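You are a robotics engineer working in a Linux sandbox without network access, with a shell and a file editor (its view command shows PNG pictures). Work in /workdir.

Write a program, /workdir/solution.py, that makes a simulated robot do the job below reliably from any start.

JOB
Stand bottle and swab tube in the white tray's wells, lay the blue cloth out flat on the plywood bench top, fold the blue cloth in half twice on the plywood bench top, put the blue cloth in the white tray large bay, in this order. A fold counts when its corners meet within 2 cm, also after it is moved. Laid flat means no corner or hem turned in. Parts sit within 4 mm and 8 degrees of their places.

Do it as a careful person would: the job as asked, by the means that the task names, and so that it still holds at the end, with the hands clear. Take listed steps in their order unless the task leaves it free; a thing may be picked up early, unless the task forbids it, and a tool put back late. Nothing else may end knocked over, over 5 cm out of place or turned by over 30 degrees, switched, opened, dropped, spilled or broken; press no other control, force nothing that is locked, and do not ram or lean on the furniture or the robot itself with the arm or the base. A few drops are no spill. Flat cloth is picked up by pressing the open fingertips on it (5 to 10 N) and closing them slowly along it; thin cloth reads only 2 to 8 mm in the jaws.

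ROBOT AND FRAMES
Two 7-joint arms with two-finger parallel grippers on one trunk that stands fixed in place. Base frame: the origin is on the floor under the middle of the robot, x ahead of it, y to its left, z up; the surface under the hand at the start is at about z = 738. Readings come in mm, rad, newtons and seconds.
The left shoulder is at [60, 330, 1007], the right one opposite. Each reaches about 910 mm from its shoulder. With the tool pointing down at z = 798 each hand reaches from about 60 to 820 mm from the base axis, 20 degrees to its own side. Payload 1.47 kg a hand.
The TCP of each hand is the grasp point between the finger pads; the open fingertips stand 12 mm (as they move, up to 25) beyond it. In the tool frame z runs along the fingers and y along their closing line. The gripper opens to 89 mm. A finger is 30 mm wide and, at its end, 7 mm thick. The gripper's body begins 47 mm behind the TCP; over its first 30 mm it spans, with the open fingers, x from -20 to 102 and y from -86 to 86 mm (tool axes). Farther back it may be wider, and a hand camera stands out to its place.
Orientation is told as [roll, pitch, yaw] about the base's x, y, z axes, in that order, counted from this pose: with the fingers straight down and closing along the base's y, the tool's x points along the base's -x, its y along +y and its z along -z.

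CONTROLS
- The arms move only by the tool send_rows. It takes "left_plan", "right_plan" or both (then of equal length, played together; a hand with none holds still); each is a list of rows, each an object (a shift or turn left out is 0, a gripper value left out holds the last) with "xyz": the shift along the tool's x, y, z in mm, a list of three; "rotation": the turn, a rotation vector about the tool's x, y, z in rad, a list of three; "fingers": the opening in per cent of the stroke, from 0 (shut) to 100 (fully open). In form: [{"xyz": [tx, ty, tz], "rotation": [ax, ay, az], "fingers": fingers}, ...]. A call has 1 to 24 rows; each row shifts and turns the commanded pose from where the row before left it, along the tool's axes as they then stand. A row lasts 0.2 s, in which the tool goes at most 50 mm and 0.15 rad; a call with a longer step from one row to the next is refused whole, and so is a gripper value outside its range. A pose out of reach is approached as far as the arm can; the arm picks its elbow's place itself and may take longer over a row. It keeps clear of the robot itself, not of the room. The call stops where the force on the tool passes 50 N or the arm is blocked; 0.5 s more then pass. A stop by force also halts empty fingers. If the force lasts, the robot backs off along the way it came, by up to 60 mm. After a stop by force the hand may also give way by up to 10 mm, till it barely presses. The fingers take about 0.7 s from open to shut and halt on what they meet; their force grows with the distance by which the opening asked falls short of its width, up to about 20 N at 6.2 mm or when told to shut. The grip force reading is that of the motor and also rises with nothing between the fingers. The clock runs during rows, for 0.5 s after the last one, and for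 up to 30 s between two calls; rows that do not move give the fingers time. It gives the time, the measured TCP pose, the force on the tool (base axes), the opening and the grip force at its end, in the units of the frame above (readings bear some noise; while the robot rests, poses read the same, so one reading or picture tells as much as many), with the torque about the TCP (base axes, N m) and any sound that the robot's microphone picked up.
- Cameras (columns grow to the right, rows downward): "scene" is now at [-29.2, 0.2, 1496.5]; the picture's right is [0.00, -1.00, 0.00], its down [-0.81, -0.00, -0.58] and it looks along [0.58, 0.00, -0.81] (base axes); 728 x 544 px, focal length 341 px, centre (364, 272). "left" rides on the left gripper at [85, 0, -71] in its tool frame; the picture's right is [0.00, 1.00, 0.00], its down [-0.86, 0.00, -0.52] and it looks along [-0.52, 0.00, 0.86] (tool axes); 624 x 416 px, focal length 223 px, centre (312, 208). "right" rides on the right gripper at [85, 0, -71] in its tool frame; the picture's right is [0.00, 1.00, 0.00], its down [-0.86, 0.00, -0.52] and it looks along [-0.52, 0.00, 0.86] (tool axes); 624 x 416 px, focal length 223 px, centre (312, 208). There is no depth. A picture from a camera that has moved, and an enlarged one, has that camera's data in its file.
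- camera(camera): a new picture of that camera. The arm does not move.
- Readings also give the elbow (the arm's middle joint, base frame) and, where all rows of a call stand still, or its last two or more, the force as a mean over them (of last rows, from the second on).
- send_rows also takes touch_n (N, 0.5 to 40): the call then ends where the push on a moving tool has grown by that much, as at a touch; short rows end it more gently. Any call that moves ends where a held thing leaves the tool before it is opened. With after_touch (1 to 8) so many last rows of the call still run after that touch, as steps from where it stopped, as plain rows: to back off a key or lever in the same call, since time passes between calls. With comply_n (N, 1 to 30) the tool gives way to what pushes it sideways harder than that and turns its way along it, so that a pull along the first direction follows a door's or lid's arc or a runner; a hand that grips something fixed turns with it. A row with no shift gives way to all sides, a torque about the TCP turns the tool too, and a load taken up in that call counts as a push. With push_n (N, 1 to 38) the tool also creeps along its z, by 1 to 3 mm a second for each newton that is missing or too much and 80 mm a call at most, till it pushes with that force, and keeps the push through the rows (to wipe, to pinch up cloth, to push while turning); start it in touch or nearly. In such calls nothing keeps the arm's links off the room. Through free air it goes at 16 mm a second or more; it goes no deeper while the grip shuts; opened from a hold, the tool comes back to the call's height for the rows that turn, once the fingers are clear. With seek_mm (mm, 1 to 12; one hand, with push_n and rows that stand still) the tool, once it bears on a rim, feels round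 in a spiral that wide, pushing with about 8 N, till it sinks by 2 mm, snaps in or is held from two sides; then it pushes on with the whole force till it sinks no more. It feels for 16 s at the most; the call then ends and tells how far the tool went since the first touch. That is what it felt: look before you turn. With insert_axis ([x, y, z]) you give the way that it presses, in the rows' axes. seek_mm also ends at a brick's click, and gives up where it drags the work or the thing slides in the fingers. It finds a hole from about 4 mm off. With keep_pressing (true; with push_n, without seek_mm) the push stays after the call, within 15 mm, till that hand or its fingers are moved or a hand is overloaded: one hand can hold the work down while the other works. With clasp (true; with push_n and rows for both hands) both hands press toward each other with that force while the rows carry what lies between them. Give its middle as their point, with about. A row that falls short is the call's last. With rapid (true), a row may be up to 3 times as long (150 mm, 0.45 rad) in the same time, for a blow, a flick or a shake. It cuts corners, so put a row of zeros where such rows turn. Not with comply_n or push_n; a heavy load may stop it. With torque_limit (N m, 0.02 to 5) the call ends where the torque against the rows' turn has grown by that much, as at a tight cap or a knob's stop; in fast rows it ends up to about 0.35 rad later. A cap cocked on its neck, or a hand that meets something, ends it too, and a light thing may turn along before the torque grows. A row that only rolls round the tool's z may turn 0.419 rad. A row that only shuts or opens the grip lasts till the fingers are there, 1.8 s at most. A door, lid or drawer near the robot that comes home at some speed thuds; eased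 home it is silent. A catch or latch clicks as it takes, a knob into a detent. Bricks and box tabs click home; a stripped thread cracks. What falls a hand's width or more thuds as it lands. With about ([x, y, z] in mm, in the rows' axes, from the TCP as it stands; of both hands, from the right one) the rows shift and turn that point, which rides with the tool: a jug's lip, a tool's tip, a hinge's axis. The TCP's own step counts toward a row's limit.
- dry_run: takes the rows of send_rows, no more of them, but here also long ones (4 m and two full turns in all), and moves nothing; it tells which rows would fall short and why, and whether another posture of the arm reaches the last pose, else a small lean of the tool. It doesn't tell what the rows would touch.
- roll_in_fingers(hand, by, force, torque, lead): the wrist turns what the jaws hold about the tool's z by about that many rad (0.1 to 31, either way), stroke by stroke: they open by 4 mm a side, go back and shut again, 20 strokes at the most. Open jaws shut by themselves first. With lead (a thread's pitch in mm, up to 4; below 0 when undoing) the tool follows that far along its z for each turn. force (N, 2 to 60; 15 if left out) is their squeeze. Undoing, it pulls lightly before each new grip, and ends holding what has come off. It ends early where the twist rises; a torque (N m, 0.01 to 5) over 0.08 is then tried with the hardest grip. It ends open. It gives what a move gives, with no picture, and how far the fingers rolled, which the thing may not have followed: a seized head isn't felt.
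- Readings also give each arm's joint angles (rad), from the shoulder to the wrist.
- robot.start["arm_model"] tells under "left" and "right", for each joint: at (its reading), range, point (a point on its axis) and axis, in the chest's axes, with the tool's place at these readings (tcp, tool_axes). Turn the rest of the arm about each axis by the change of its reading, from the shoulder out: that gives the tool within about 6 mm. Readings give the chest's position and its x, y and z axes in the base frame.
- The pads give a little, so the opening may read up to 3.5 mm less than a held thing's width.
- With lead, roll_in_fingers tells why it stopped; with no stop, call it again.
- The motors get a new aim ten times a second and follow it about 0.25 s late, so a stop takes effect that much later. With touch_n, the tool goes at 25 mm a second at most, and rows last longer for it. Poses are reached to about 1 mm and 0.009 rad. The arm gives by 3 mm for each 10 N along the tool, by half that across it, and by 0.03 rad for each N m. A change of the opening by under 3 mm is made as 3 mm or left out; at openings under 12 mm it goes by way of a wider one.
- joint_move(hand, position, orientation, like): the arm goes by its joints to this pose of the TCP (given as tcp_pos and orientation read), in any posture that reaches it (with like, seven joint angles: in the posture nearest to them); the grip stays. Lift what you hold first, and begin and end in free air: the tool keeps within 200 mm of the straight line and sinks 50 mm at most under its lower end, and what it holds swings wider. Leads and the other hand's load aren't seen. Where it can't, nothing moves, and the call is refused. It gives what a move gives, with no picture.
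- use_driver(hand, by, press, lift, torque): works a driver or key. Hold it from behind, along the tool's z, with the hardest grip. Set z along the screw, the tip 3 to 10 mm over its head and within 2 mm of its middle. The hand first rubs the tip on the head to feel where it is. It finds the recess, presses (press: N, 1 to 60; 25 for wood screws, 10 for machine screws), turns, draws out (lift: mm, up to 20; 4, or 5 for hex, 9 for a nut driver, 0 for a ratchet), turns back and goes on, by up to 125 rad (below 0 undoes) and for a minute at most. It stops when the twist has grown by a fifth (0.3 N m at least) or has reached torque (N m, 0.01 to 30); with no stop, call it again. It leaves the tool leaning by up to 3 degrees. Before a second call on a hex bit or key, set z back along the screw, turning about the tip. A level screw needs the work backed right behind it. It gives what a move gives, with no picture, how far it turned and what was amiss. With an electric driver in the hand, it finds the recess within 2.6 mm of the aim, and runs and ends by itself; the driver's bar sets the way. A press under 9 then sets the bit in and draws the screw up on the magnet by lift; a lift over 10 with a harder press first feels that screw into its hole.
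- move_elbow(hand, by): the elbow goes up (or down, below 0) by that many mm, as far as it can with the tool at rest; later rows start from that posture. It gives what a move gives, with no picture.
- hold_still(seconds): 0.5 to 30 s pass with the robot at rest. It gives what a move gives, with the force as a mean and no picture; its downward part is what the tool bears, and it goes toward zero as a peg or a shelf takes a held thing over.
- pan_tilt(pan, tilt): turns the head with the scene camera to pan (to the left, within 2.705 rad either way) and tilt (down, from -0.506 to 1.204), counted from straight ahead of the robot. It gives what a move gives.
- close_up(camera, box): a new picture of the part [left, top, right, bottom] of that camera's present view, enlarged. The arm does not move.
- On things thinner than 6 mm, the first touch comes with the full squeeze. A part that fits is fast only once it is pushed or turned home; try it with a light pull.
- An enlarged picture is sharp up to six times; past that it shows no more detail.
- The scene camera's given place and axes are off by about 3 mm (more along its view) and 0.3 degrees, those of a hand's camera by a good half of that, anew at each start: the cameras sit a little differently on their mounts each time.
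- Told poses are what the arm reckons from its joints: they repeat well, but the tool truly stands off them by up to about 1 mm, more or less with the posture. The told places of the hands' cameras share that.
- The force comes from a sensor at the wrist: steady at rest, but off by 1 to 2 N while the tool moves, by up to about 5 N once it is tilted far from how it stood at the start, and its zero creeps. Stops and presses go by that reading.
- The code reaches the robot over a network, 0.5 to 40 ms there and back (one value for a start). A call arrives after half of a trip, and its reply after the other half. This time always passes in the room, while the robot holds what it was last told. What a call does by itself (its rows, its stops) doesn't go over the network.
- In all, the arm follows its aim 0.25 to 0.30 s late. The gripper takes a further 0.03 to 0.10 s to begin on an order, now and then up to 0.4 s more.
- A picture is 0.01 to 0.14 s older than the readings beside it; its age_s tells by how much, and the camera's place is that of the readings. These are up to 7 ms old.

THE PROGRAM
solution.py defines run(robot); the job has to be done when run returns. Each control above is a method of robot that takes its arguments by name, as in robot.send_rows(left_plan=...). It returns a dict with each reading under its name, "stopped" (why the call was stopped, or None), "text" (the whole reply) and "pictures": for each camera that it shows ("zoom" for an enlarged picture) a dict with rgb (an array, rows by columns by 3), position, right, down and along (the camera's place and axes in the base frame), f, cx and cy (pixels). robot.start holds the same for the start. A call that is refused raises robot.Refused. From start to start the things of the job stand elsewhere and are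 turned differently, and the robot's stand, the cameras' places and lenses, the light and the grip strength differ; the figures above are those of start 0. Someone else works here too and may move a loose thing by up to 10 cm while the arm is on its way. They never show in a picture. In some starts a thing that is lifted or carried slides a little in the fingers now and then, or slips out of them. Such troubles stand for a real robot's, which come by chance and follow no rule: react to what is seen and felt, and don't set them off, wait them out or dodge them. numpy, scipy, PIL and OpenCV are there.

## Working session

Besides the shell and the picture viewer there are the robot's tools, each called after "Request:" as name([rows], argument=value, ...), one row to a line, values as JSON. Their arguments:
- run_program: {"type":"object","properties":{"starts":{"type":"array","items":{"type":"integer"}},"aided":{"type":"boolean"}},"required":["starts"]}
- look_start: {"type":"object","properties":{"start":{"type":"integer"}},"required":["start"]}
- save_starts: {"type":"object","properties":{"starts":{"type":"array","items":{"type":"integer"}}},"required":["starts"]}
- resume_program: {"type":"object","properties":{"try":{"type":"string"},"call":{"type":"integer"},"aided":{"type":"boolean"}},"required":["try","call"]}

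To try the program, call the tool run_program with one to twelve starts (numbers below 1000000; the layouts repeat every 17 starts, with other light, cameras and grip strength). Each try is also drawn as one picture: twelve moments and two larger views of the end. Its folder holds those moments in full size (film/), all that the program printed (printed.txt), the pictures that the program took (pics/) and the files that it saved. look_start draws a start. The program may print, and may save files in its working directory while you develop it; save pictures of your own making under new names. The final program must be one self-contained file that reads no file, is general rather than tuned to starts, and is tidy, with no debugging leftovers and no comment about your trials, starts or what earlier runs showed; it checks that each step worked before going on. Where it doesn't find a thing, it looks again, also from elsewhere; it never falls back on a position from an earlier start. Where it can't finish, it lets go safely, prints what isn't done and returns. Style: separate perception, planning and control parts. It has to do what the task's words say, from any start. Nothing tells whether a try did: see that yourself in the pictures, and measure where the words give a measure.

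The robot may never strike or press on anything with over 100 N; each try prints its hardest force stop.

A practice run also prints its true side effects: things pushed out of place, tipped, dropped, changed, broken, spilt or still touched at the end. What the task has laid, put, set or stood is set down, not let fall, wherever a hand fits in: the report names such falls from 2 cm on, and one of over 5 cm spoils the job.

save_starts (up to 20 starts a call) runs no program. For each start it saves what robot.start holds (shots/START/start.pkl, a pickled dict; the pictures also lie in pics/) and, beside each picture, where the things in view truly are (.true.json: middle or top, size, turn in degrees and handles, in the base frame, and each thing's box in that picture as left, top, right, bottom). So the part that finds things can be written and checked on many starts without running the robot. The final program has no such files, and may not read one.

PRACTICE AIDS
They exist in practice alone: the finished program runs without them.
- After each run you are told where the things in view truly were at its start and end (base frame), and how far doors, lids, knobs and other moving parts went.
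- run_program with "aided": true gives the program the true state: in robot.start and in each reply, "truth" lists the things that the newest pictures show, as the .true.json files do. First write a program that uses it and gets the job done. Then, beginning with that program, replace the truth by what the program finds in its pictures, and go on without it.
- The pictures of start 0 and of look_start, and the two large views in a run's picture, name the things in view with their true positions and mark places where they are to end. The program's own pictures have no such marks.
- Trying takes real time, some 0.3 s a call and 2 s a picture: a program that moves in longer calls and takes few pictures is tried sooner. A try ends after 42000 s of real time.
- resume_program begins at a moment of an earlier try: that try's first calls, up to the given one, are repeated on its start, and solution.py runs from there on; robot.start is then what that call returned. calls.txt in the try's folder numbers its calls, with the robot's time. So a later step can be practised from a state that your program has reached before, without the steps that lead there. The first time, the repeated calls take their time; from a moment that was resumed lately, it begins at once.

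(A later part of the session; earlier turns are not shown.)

Request:
run_program(starts=[0,1,2,3,4,5,6,7,8,9,10,13], aided=true)

```text
start 0: the program ran to its end; ended at 169 s after 104 calls; force stops 0; side effects: none; picture: runs/017_start0/film.png
truly, at the start (base frame, mm): orange cleaner bottle middle [381.0, -198.0, 757.0], turned -98.0 degrees; green swab tube middle [392.0, -288.0, 751.0], turned -100.0 degrees; blue cloth middle [565.0, -233.0, 760.0], its own corners [[686.0, -295.0, 739.0], [641.0, -213.0, 739.0], [492.0, -171.0, 742.0], [517.0, -290.0, 759.0]], 27% lying open; plywood bench top top [669.0, 214.0, 738.0], turned -89.0 degrees; white tray large bay top [434.0, 308.0, 742.0], turned -89.0 degrees; white cleaning tray middle [471.0, 309.0, 753.0], turned -89.0 degrees
truly, at the end (base frame, mm): orange cleaner bottle middle [583.0, 364.0, 803.0], turned -76.0 degrees; green swab tube middle [584.0, 257.0, 783.0], turned -15.0 degrees; blue cloth middle [565.0, -234.0, 760.0], its own corners [[686.0, -295.0, 739.0], [641.0, -213.0, 739.0], [492.0, -171.0, 742.0], [517.0, -291.0, 757.0]], 27% lying open; plywood bench top top [669.0, 214.0, 738.0], turned -89.0 degrees; white tray large bay top [434.0, 308.0, 742.0], turned -89.0 degrees; white cleaning tray middle [472.0, 309.0, 753.0], turned -89.0 degrees
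[  29.6   26] table 737.55 {'name': 'plywood bench top', 'top': [669.0, 214.0, 738.0], 'size': [1200.0, 790.0], 'yaw': -89.0} {'scene': array([0., 0., 0.]), 'left': array([ 0.7, -0.6,  0.4]), 'right': array([2.7, 0.3, 1.6])}
[  45.1   47] held [-0.1  0.   0.3] 1.762312712364562 0.6112554826455183
[  70.4   69] well [581.8 362.7 737.5] [586.4 360.4 737.5]
[  70.4   70] held [-0.8  0.  -3.2] -2.022893628399107 0.3591279505693768
[  75.5   74] touch [ 0.4  0.2 -0.2]
[  97.8   95] held [-1.4 -0.   1.6] 0.00691152636965369 0.3668557214219694
[ 156.9  140] well [584.5 256.1 737.5] [587.4 258.1 737.5]
[ 156.9  141] held [-0.9 -0.   0.7] 0.7011602918723032 0.318817067202137
[ 162.0  146] touch [-0.4 -0.3  0.1]
RESULT [True, True] 169 wall 151

start 1: the program ran to its end; ended at 136 s after 84 calls; force stops 0; side effects: none; picture: runs/017_start1/film.png
truly, at the start (base frame, mm): orange cleaner bottle middle [436.0, -287.0, 761.0], turned -100.0 degrees; green swab tube middle [441.0, -367.0, 756.0], turned -106.0 degrees; blue cloth middle [597.0, -334.0, 764.0], its own corners [[709.0, -410.0, 744.0], [674.0, -322.0, 744.0], [532.0, -265.0, 745.0], [542.0, -390.0, 755.0]], 26% lying open; plywood bench top top [752.0, 98.0, 743.0], turned -96.0 degrees; white tray large bay top [532.0, 220.0, 747.0], turned -96.0 degrees; white cleaning tray middle [568.0, 216.0, 757.0], turned -96.0 degrees
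truly, at the end (base frame, mm): orange cleaner bottle middle [680.0, 256.0, 805.0], turned -60.0 degrees; green swab tube middle [669.0, 152.0, 786.0], turned -86.0 degrees; blue cloth middle [597.0, -334.0, 764.0], its own corners [[709.0, -410.0, 744.0], [674.0, -322.0, 744.0], [532.0, -265.0, 745.0], [542.0, -390.0, 754.0]], 26% lying open; plywood bench top top [752.0, 98.0, 743.0], turned -96.0 degrees; white tray large bay top [531.0, 219.0, 747.0], turned -96.0 degrees; white cleaning tray middle [567.0, 216.0, 757.0], turned -96.0 degrees
[  29.6   27] table 742.1000000000001 {'name': 'plywood bench top', 'top': [752.0, 98.0, 743.0], 'size': [1200.0, 790.0], 'yaw': -96.0} {'scene': array([0., 0., 0.]), 'left': array([ 1.5, -1.8,  0.9]), 'right': array([ 3.8, -0.8,  2.3])}
[  45.6   46] held [0.2 0.  0.9] 2.379039748246248 0.490797687135693
[  70.9   68] well [680.  255.9 742.1] [681.2 251.5 742.1]
[  70.9   68] held [-1.8 -0.   0.2] -1.174401897632078 0.4191061770002762
[  76.1   73] touch [ 0.5 -0.3 -0.1]
[  99.8   99] held [-1.5  0.   1.7] -1.101172002999359 0.345256617564333
[ 123.5  118] well [669.5 151.9 742.1] [670.2 152.2 742.1]
[ 123.5  119] held [-1.8  0.   4.3] 1.9141651640674453 0.6779720443303023
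[ 128.6  124] touch [-0.4 -0.3 -0.2]
RESULT [True, True] 136 wall 130

start 2: the program ran to its end; ended at 135 s after 83 calls; force stops 0; side effects: none; picture: runs/017_start2/film.png
truly, at the start (base frame, mm): orange cleaner bottle middle [427.0, -161.0, 760.0], turned -85.0 degrees; green swab tube middle [424.0, -218.0, 754.0], turned -91.0 degrees; blue cloth middle [579.0, -156.0, 762.0], its own corners [[704.0, -212.0, 742.0], [654.0, -131.0, 742.0], [504.0, -99.0, 742.0], [529.0, -219.0, 753.0]], 28% lying open; plywood bench top top [659.0, 296.0, 742.0], turned -86.0 degrees; white tray large bay top [421.0, 378.0, 745.0], turned -86.0 degrees; white cleaning tray middle [457.0, 381.0, 756.0], turned -86.0 degrees
truly, at the end (base frame, mm): orange cleaner bottle middle [560.0, 439.0, 804.0], turned -55.0 degrees; green swab tube middle [568.0, 335.0, 785.0], turned -70.0 degrees; blue cloth middle [576.0, -157.0, 761.0], its own corners [[705.0, -211.0, 742.0], [654.0, -131.0, 742.0], [502.0, -98.0, 742.0], [520.0, -220.0, 750.0]], 29% lying open; plywood bench top top [659.0, 296.0, 742.0], turned -86.0 degrees; white tray large bay top [421.0, 377.0, 745.0], turned -86.0 degrees; white cleaning tray middle [457.0, 380.0, 756.0], turned -86.0 degrees
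[  28.5   26] table 740.85 {'name': 'plywood bench top', 'top': [659.0, 296.0, 742.0], 'size': [1200.0, 790.0], 'yaw': -86.0} {'scene': array([0., 0., 0.]), 'left': array([0.4, 0.9, 0.3]), 'right': array([2.8, 0.5, 1.7])}
[  44.6   52] held [ 0.  -0.   1.6] 3.166085294471613 0.6354465392075875
[  70.9   74] well [560.  438.3 740.9] [559.7 446.2 740.9]
[  70.9   75] held [-1.4  0.   1. ] -0.03764104285355872 0.5583871552310953
[  76.0   80] touch [ 0.2 -0.9 -0.4]
[  99.2  104] held [-1.8  0.   1.2] 0.635159266055302 0.5034643078273413
[ 123.3  123] well [567.4 333.8 740.9] [566.1 345.9 740.9]
[ 123.3  124] held [-1.3  0.   2.4] 1.1870211251545062 0.7372805606144571
[ 128.5  129] touch [ 0.4 -0.1 -0.3]
RESULT [True, True] 135 wall 134

start 3: the program ran to its end; ended at 168 s after 109 calls; force stops 0; side effects: none; picture: runs/017_start3/film.png
truly, at the start (base frame, mm): orange cleaner bottle middle [358.0, -181.0, 756.0], turned -83.0 degrees; green swab tube middle [299.0, -245.0, 751.0], turned -83.0 degrees; blue cloth middle [484.0, -222.0, 760.0], its own corners [[600.0, -291.0, 738.0], [561.0, -205.0, 738.0], [417.0, -152.0, 738.0], [430.0, -278.0, 743.0]], 26% lying open; plywood bench top top [625.0, 218.0, 738.0], turned -93.0 degrees; white tray large bay top [399.0, 332.0, 742.0], turned -93.0 degrees; white cleaning tray middle [436.0, 329.0, 752.0], turned -93.0 degrees
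truly, at the end (base frame, mm): orange cleaner bottle middle [550.0, 375.0, 802.0], turned -82.0 degrees; green swab tube middle [543.0, 269.0, 782.0], turned -71.0 degrees; blue cloth middle [483.0, -221.0, 757.0], its own corners [[600.0, -291.0, 738.0], [561.0, -205.0, 738.0], [415.0, -153.0, 738.0], [426.0, -276.0, 746.0]], 28% lying open; plywood bench top top [625.0, 218.0, 738.0], turned -93.0 degrees; white tray large bay top [399.0, 332.0, 742.0], turned -93.0 degrees; white cleaning tray middle [436.0, 329.0, 752.0], turned -93.0 degrees; test monitor middle [596.0, -682.0, 834.0], turned -93.0 degrees
[  28.8   25] table 737.25 {'name': 'plywood bench top', 'top': [625.0, 218.0, 738.0], 'size': [1200.0, 790.0], 'yaw': -93.0} {'scene': array([0., 0., 0.]), 'left': array([ 3.6, -0.4,  2.2]), 'right': array([ 2.3, -0.3,  1.4])}
[  44.9   50] held [ 1.7 -0.   4.5] 1.8811184462356794 0.6403033599279205
[  66.9   70] held [ -1.9   0.  -16.5] -22.142071912542928 0.2796172008585067
[ 106.4  102] well [549.3 374.1 737.2] [551.1 375.2 737.2]
[ 106.4  103] held [-0.9  0.  -0.1] -1.3312666247936351 0.5061345474274375
[ 111.6  108] touch [0.7 0.1 0. ]
[ 133.5  128] held [-0.9  0.   1.9] 1.0540310687896488 0.42149501275136353
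[ 156.8  146] well [542.7 267.3 737.2] [544.3 272.9 737.2]
[ 156.8  147] held [-2.1 -0.   3.9] 0.6706858693289863 0.6359344348688153
[ 161.9  151] touch [ 0.7  0.3 -0.2]
RESULT [True, True] 168 wall 156

start 4: the program ran to its end; ended at 140 s after 83 calls; force stops 0; side effects: none; picture: runs/017_start4/film.png
truly, at the start (base frame, mm): orange cleaner bottle middle [358.0, -93.0, 751.0], turned -111.0 degrees; green swab tube middle [397.0, -184.0, 745.0], turned -67.0 degrees; blue cloth middle [552.0, -158.0, 754.0], its own corners [[660.0, -241.0, 733.0], [630.0, -152.0, 733.0], [492.0, -84.0, 736.0], [496.0, -205.0, 754.0]], 27% lying open; plywood bench top top [735.0, 262.0, 733.0], turned -99.0 degrees; white tray large bay top [522.0, 398.0, 736.0], turned -99.0 degrees
truly, at the end (base frame, mm): orange cleaner bottle middle [675.0, 425.0, 796.0], turned -70.0 degrees; green swab tube middle [658.0, 322.0, 777.0], turned -85.0 degrees; blue cloth middle [552.0, -159.0, 754.0], its own corners [[660.0, -241.0, 733.0], [630.0, -152.0, 733.0], [492.0, -83.0, 736.0], [495.0, -207.0, 753.0]], 27% lying open; plywood bench top top [735.0, 262.0, 733.0], turned -99.0 degrees; white tray large bay top [522.0, 398.0, 736.0], turned -99.0 degrees; white cleaning tray middle [558.0, 392.0, 747.0], turned -99.0 degrees; test monitor middle [617.0, -630.0, 829.0], turned -99.0 degrees
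[  31.4   27] table 731.3500000000001 {'name': 'plywood bench top', 'top': [735.0, 262.0, 733.0], 'size': [1200.0, 790.0], 'yaw': -99.0} {'scene': array([0., 0., 0.]), 'left': array([ 0.9, -1.5,  0.5]), 'right': array([ 0.3, -0.6,  0.2])}
[  46.4   42] held [1.9 0.  1. ] 3.9412872308636926 0.5921157399180038
[  73.0   65] well [674.5 423.9 731.4] [672.1 426.8 731.4]
[  73.0   65] held [-0.8 -0.   0.9] 0.1659724659692607 0.5383545033824098
[  78.4   71] touch [ 0.7 -0.7 -0.4]
[ 102.8   99] held [-1.2 -0.   1. ] 0.1467288165319493 0.4176039346292048
[ 127.5  119] well [657.  319.5 731.4] [656.1 326.6 731.4]
[ 127.5  120] held [-1.  -0.   2.5] 1.4581905641824837 0.702496542803797
[ 132.8  125] touch [ 0.4  0.2 -0.4]
RESULT [True, True] 140 wall 130

start 5: the program ran to its end; ended at 154 s after 84 calls; force stops 0; side effects: none; picture: runs/017_start5/film.png
truly, at the start (base frame, mm): orange cleaner bottle middle [419.0, -183.0, 762.0], turned -96.0 degrees; green swab tube middle [418.0, -252.0, 756.0], turned -100.0 degrees; blue cloth middle [567.0, -228.0, 765.0], its own corners [[683.0, -296.0, 745.0], [643.0, -211.0, 745.0], [497.0, -161.0, 748.0], [517.0, -281.0, 765.0]], 26% lying open; plywood bench top top [694.0, 213.0, 744.0], turned -92.0 degrees; white tray large bay top [467.0, 321.0, 748.0], turned -92.0 degrees; white cleaning tray middle [503.0, 319.0, 758.0], turned -92.0 degrees; test monitor middle [691.0, -687.0, 840.0], turned -92.0 degrees
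truly, at the end (base frame, mm): orange cleaner bottle middle [607.0, 363.0, 806.0], turned -79.0 degrees; green swab tube middle [601.0, 262.0, 787.0], turned -65.0 degrees; blue cloth middle [567.0, -228.0, 765.0], its own corners [[683.0, -296.0, 745.0], [643.0, -211.0, 745.0], [497.0, -161.0, 748.0], [517.0, -284.0, 764.0]], 27% lying open; plywood bench top top [694.0, 213.0, 744.0], turned -92.0 degrees; white tray large bay top [462.0, 321.0, 748.0], turned -94.0 degrees; white cleaning tray middle [498.0, 319.0, 758.0], turned -94.0 degrees
[  28.8   26] table 743.0 {'name': 'plywood bench top', 'top': [694.0, 213.0, 744.0], 'size': [1200.0, 790.0], 'yaw': -92.0} {'scene': array([0., 0., 0.]), 'left': array([1.6, 0.7, 1. ]), 'right': array([ 0.2, -0.8,  0.1])}
[  45.1   47] held [-0.8  0.  -0.1] 2.329310196476982 0.6770438280843765
[  72.4   71] well [609.4 366.1 743. ] [621.6 363.2 743. ]
[  72.4   71] held [-0.7 -0.  -1.9] -2.478375508904425 0.578108733966001
[  77.4   76] touch [ 0.8 -0.1 -0.2]
[ 100.4  106] held [-1.9  0.   2.2] -0.6541367089339907 0.4097424104398937
[ 124.2  125] well [606.  263.2 743. ] [618.  264.8 743. ]
[ 124.2  125] held [-2.3  0.   4.8] 1.2027966655242548 0.6981241166852357
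[ 128.3  129] touch [-0.   0.6 11.8]
[ 146.9  151] seek [-5.4  2.  -4.8]
RESULT [True, True] 154 wall 157

start 6: the program crashed; ended at 51 s after 29 calls; force stops 0; side effects: none; picture: runs/017_start6/film.png
truly, at the start (base frame, mm): orange cleaner bottle middle [508.0, -157.0, 752.0], turned -86.0 degrees; green swab tube middle [486.0, -221.0, 746.0], turned -71.0 degrees; blue cloth middle [656.0, -151.0, 754.0], its own corners [[784.0, -202.0, 734.0], [731.0, -123.0, 734.0], [580.0, -96.0, 734.0], [609.0, -219.0, 737.0]], 28% lying open; plywood bench top top [723.0, 304.0, 734.0], turned -84.0 degrees; white tray large bay top [482.0, 379.0, 737.0], turned -84.0 degrees; white cleaning tray middle [519.0, 383.0, 748.0], turned -84.0 degrees
truly, at the end (base frame, mm): orange cleaner bottle middle [512.0, -16.0, 752.0], turned -78.0 degrees; green swab tube middle [485.0, -221.0, 746.0], turned -74.0 degrees; blue cloth middle [654.0, -151.0, 753.0], its own corners [[784.0, -202.0, 734.0], [731.0, -123.0, 734.0], [578.0, -95.0, 734.0], [589.0, -213.0, 735.0]], 30% lying open; plywood bench top top [723.0, 304.0, 734.0], turned -84.0 degrees; white tray large bay top [482.0, 379.0, 737.0], turned -84.0 degrees; white cleaning tray middle [519.0, 383.0, 748.0], turned -84.0 degrees
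[  30.2   25] table 732.5 {'name': 'plywood bench top', 'top': [723.0, 304.0, 734.0], 'size': [1200.0, 790.0], 'yaw': -84.0} {'scene': array([0., 0., 0.]), 'left': array([ 2.3, -1. ,  1.4]), 'right': array([1.4, 0.2, 0.8])}
Traceback (most recent call last):
  File "solution.py", line 1126, in run
    ok.append(ItemTask(place, kind).run())
              ~~~~~~~~~~~~~~~~~~~~~~~~~^^
  File "solution.py", line 953, in run
    self.stand_up(view, item)
    ~~~~~~~~~~~~~^^^^^^^^^^^^
  File "solution.py", line 1004, in stand_up
    raise Failure(f'the {kind.name} lies out of reach')
<run_path>.Failure: the bottle lies out of reach

start 7: the program ran to its end; ended at 171 s after 99 calls; force stops 1, the hardest at 74 N; side effects: none; picture: runs/017_start7/film.png
truly, at the start (base frame, mm): orange cleaner bottle middle [447.0, -130.0, 765.0], turned -78.0 degrees; green swab tube middle [469.0, -234.0, 759.0], turned -100.0 degrees; blue cloth middle [622.0, -159.0, 768.0], its own corners [[745.0, -218.0, 747.0], [698.0, -137.0, 747.0], [548.0, -99.0, 749.0], [576.0, -217.0, 767.0]], 27% lying open; plywood bench top top [716.0, 290.0, 746.0], turned -87.0 degrees; white tray large bay top [479.0, 379.0, 750.0], turned -87.0 degrees; white cleaning tray middle [517.0, 381.0, 761.0], turned -87.0 degrees
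truly, at the end (base frame, mm): orange cleaner bottle middle [624.0, 445.0, 812.0], turned -76.0 degrees; green swab tube middle [630.0, 334.0, 792.0], turned -84.0 degrees; blue cloth middle [622.0, -159.0, 768.0], its own corners [[745.0, -218.0, 747.0], [698.0, -137.0, 747.0], [548.0, -99.0, 749.0], [576.0, -217.0, 767.0]], 27% lying open; plywood bench top top [716.0, 290.0, 746.0], turned -87.0 degrees; white tray large bay top [475.0, 383.0, 750.0], turned -87.0 degrees; white cleaning tray middle [513.0, 385.0, 761.0], turned -87.0 degrees
[  28.1   25] table 745.6500000000001 {'name': 'plywood bench top', 'top': [716.0, 290.0, 746.0], 'size': [1200.0, 790.0], 'yaw': -87.0} {'scene': array([0., 0., 0.]), 'left': array([ 1.6, -1.2,  1. ]), 'right': array([ 1.4, -1.8,  0.8])}
[  43.7   41] held [ 1.6 -0.  -2.1] 1.146642023872315 0.7011433552797032
[  65.8   60] held [-64.9   0.  -70. ] -50.27461368925661 0.42064845211533325
[  90.2   82] well [628.8 438.3 745.7] [627.3 444.2 745.7]
[  90.2   82] held [ 2.1  0.  -6.7] -1.7437852941252339 0.5790742035884008
[  94.8   87] touch [ 0.9 -0.7  7.1]
[ 112.0  110] seek [-5.   1.1  6.3]
[ 135.1  131] held [-0.8  0.   2.1] 0.9241415097631035 0.5254151741176505
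[ 159.3  151] well [629.6 332.4 745.7] [628.5 342.  745.7]
[ 159.3  151] held [ 0.1 -0.   0.9] 2.0211105005052277 0.7417713081317358
[ 164.4  156] touch [ 0.7 -0.1 -0.1]
RESULT [True, True] 171 wall 161

start 8: the program ran to its end; ended at 171 s after 86 calls; force stops 0; side effects: none; picture: runs/017_start8/film.png
truly, at the start (base frame, mm): orange cleaner bottle middle [425.0, -215.0, 756.0], turned -84.0 degrees; green swab tube middle [396.0, -309.0, 751.0], turned -80.0 degrees; blue cloth middle [583.0, -224.0, 759.0], its own corners [[711.0, -269.0, 738.0], [655.0, -192.0, 738.0], [505.0, -176.0, 738.0], [541.0, -291.0, 747.0]], 27% lying open; plywood bench top top [624.0, 234.0, 738.0], turned -81.0 degrees; white tray large bay top [379.0, 295.0, 742.0], turned -81.0 degrees; white cleaning tray middle [415.0, 301.0, 752.0], turned -81.0 degrees
truly, at the end (base frame, mm): orange cleaner bottle middle [512.0, 372.0, 802.0], turned -35.0 degrees; green swab tube middle [527.0, 265.0, 783.0], turned -17.0 degrees; blue cloth middle [583.0, -225.0, 758.0], its own corners [[711.0, -269.0, 738.0], [655.0, -192.0, 738.0], [505.0, -175.0, 738.0], [539.0, -292.0, 743.0]], 27% lying open; plywood bench top top [624.0, 234.0, 738.0], turned -81.0 degrees; white tray large bay top [372.0, 298.0, 742.0], turned -82.0 degrees; white cleaning tray middle [409.0, 303.0, 752.0], turned -82.0 degrees
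[  30.1   25] table 736.9000000000001 {'name': 'plywood bench top', 'top': [624.0, 234.0, 738.0], 'size': [1200.0, 790.0], 'yaw': -81.0} {'scene': array([0., 0., 0.]), 'left': array([-1.1, -0.6, -0.7]), 'right': array([ 1. , -1.4,  0.6])}
[  47.9   46] held [ 1.  -0.   0.1] 1.7204759567001233 0.6145051941924125
[  73.0   68] well [519.6 369.8 736.9] [519.9 371.7 736.9]
[  73.0   69] held [ 0.9  0.  -5.4] -0.9515296922018693 0.537815977440435
[  77.7   73] touch [ 1.  -0.4  5.8]
[  94.9   94] seek [-4.9 -0.7  5.3]
[ 116.6  114] held [ 0.6  0.  -0.6] 2.8134927350583405 0.46621405950141587
[ 141.6  134] well [533.1 263.7 736.9] [532.3 270.2 736.9]
[ 141.6  135] held [0.7 0.  0.1] 2.9310056489290113 0.6542904218097375
[ 145.5  138] touch [-0.2  0.1 16.2]
[ 163.9  160] seek [-6.   0.1  0.1]
RESULT [True, True] 171 wall 165

start 9: the program ran to its end; ended at 151 s after 84 calls; force stops 0; side effects: none; picture: runs/017_start9/film.png
truly, at the start (base frame, mm): orange cleaner bottle middle [377.0, -159.0, 764.0], turned -95.0 degrees; green swab tube middle [368.0, -230.0, 758.0], turned -112.0 degrees; blue cloth middle [539.0, -197.0, 766.0], its own corners [[655.0, -269.0, 746.0], [617.0, -182.0, 746.0], [471.0, -121.0, 750.0], [481.0, -253.0, 752.0]], 28% lying open; plywood bench top top [683.0, 240.0, 745.0], turned -94.0 degrees; white tray large bay top [458.0, 355.0, 749.0], turned -94.0 degrees; white cleaning tray middle [495.0, 353.0, 760.0], turned -94.0 degrees
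truly, at the end (base frame, mm): orange cleaner bottle middle [607.0, 396.0, 809.0], turned -87.0 degrees; green swab tube middle [596.0, 293.0, 790.0], turned -61.0 degrees; blue cloth middle [539.0, -197.0, 766.0], its own corners [[655.0, -269.0, 746.0], [617.0, -182.0, 746.0], [471.0, -120.0, 750.0], [481.0, -252.0, 752.0]], 28% lying open; plywood bench top top [683.0, 240.0, 745.0], turned -94.0 degrees; white tray large bay top [456.0, 359.0, 749.0], turned -96.0 degrees; white cleaning tray middle [492.0, 355.0, 760.0], turned -96.0 degrees; test monitor middle [649.0, -659.0, 842.0], turned -94.0 degrees
[  28.6   26] table 744.6000000000001 {'name': 'plywood bench top', 'top': [683.0, 240.0, 745.0], 'size': [1200.0, 790.0], 'yaw': -94.0} {'scene': array([0., 0., 0.]), 'left': array([-0.3, -0.8, -0.2]), 'right': array([ 2.1, -0. ,  1.3])}
[  45.3   47] held [ 1.2  0.  -0.8] 2.173034707019891 0.6669221089567973
[  71.4   69] well [608.  396.6 744.6] [612.3 391.6 744.6]
[  71.4   70] held [ 0.1  0.  -1.5] -0.6455456577168045 0.5550012173342096
[  76.2   75] touch [-0.5 -0.5 -0.2]
[  97.5   95] held [ 1.   0.  -0.1] 3.3738652860871134 0.57468572907003
[ 122.3  115] well [600.4 290.5 744.6] [605.1 290.6 744.6]
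[ 122.3  116] held [-0.6  0.   4.8] 2.653029957871355 0.7239863148705876
[ 126.9  121] touch [ 0.4 -0.5  4.6]
[ 144.1  144] seek [-5.   1.8  4.5]
RESULT [True, True] 151 wall 149

start 10: the program ran to its end; ended at 182 s after 111 calls; force stops 0; side effects: none; picture: runs/017_start10/film.png
truly, at the start (base frame, mm): orange cleaner bottle middle [450.0, -218.0, 759.0], turned -93.0 degrees; green swab tube middle [457.0, -297.0, 753.0], turned -68.0 degrees; blue cloth middle [591.0, -226.0, 763.0], its own corners [[718.0, -275.0, 742.0], [664.0, -198.0, 742.0], [514.0, -174.0, 742.0], [546.0, -292.0, 750.0]], 27% lying open; plywood bench top top [648.0, 229.0, 741.0], turned -83.0 degrees; white tray large bay top [406.0, 299.0, 745.0], turned -83.0 degrees; white cleaning tray middle [442.0, 304.0, 755.0], turned -83.0 degrees; test monitor middle [787.0, -660.0, 838.0], turned -83.0 degrees
truly, at the end (base frame, mm): orange cleaner bottle middle [498.0, 89.0, 800.0], turned -86.0 degrees; green swab tube middle [556.0, 263.0, 785.0], turned -54.0 degrees; blue cloth middle [550.0, -12.0, 766.0], its own corners [[502.0, -176.0, 742.0], [617.0, -122.0, 742.0], [443.0, 110.0, 742.0], [495.0, 46.0, 744.0]], 30% lying open; plywood bench top top [648.0, 229.0, 741.0], turned -83.0 degrees; white tray large bay top [406.0, 298.0, 745.0], turned -83.0 degrees; white cleaning tray middle [442.0, 303.0, 755.0], turned -83.0 degrees
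[  27.8   25] table 740.1500000000001 {'name': 'plywood bench top', 'top': [648.0, 229.0, 741.0], 'size': [1200.0, 790.0], 'yaw': -83.0} {'scene': array([0., 0., 0.]), 'left': array([ 1.2, -0.3,  0.7]), 'right': array([ 1.7, -1.6,  1. ])}
[  43.8   67] held [-1.6  0.   1.1] -0.6833684855844824 0.6267787609469091
[ 145.3  168] held [-2.   0.   2.1] 0.25441635543487995 0.45493425421374933
[ 169.7  188] well [555.4 263.  740.2] [553.5 266.7 740.2]
[ 169.7  189] held [0.2 0.  1.5] 1.4874833514252 0.6845946498830738
[ 174.9  194] touch [ 0.4 -0.9 -0.1]
RESULT [False, True] 182 wall 199

start 13: the program ran to its end; ended at 243 s after 120 calls; force stops 0; side effects: none; picture: runs/017_start13/film.png
truly, at the start (base frame, mm): orange cleaner bottle middle [476.0, -141.0, 756.0], turned -92.0 degrees; green swab tube middle [454.0, -210.0, 750.0], turned -75.0 degrees; blue cloth middle [639.0, -135.0, 757.0], its own corners [[770.0, -172.0, 738.0], [710.0, -98.0, 738.0], [558.0, -88.0, 738.0], [600.0, -204.0, 744.0]], 28% lying open; plywood bench top top [658.0, 326.0, 737.0], turned -78.0 degrees; white tray large bay top [410.0, 375.0, 741.0], turned -78.0 degrees; white cleaning tray middle [447.0, 383.0, 752.0], turned -78.0 degrees
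truly, at the end (base frame, mm): orange cleaner bottle middle [539.0, 466.0, 803.0], turned -61.0 degrees; green swab tube middle [559.0, 360.0, 783.0], turned -70.0 degrees; blue cloth middle [639.0, -135.0, 757.0], its own corners [[770.0, -172.0, 738.0], [710.0, -98.0, 738.0], [558.0, -88.0, 738.0], [599.0, -204.0, 745.0]], 28% lying open; plywood bench top top [658.0, 326.0, 737.0], turned -78.0 degrees; white tray large bay top [401.0, 385.0, 741.0], turned -80.0 degrees; white cleaning tray middle [438.0, 392.0, 752.0], turned -80.0 degrees
[  30.6   26] table 736.25 {'name': 'plywood bench top', 'top': [658.0, 326.0, 737.0], 'size': [1200.0, 790.0], 'yaw': -78.0} {'scene': array([0., 0., 0.]), 'left': array([ 1.1, -0.9,  0.7]), 'right': array([ 1.6, -0.7,  1. ])}
[  47.5   45] held [ 1.6  0.  -0.2] 2.027136586503734 0.6220118523002854
[  76.2   70] well [548.4 457.7 736.2] [551.1 464.6 736.2]
[  76.2   70] held [  2.1   0.  -10.1] -2.1236854925984976 0.4214244831588122
[  80.5   74] touch [ 0.4 -0.2 10.9]
[  97.6   95] seek [-3.  -5.4 10.2]
[ 100.1   98] well [544.4 457.8 736.2] [548.4 457.7 736.2]
[ 100.1   99] held [-2.  0.  2.] -0.653237816255096 0.4337090049861324
[ 103.0  102] touch [ 0.2  0.5 29.9]
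[ 108.4  108] seek [ 2.2 -1.9 10.3]
[ 111.0  111] well [545.2 459.8 736.2] [544.4 457.8 736.2]
[ 111.0  112] held [-1.8  0.  -0.9] -2.0434430572780373 0.40777850949553707
[ 114.1  114] touch [ 0.7 -0.1 29.8]
[ 119.3  120] seek [ 2.9 -2.3 10.4]
[ 119.3  121] held [-0.6 -0.  -7.2] -2.640032698882262 0.44931049532953243
[ 145.1  143] well [546.1 461.1 736.2] [548.3 468.6 736.2]
[ 145.1  143] held [ 1.8 -0.  -8.9] -1.5612358769205132 0.4109387486994677
[ 149.5  147] touch [0.6 0.1 9.6]
[ 166.6  168] seek [-6.2  0.4  8.9]
[ 189.0  188] held [ 0.4 -0.  -0.6] 2.7570084736092553 0.41260977978622293
[ 213.5  207] well [564.7 357.9 736.2] [566.8 368.4 736.2]
[ 213.5  208] held [ 2.  -0.  -3.1] 1.5678791000179348 0.6163579895824567
[ 217.3  211] touch [-0.4  0.2 15.7]
[ 235.7  235] seek [-6.2  0.8 -0.1]
RESULT [True, True] 243 wall 240
```

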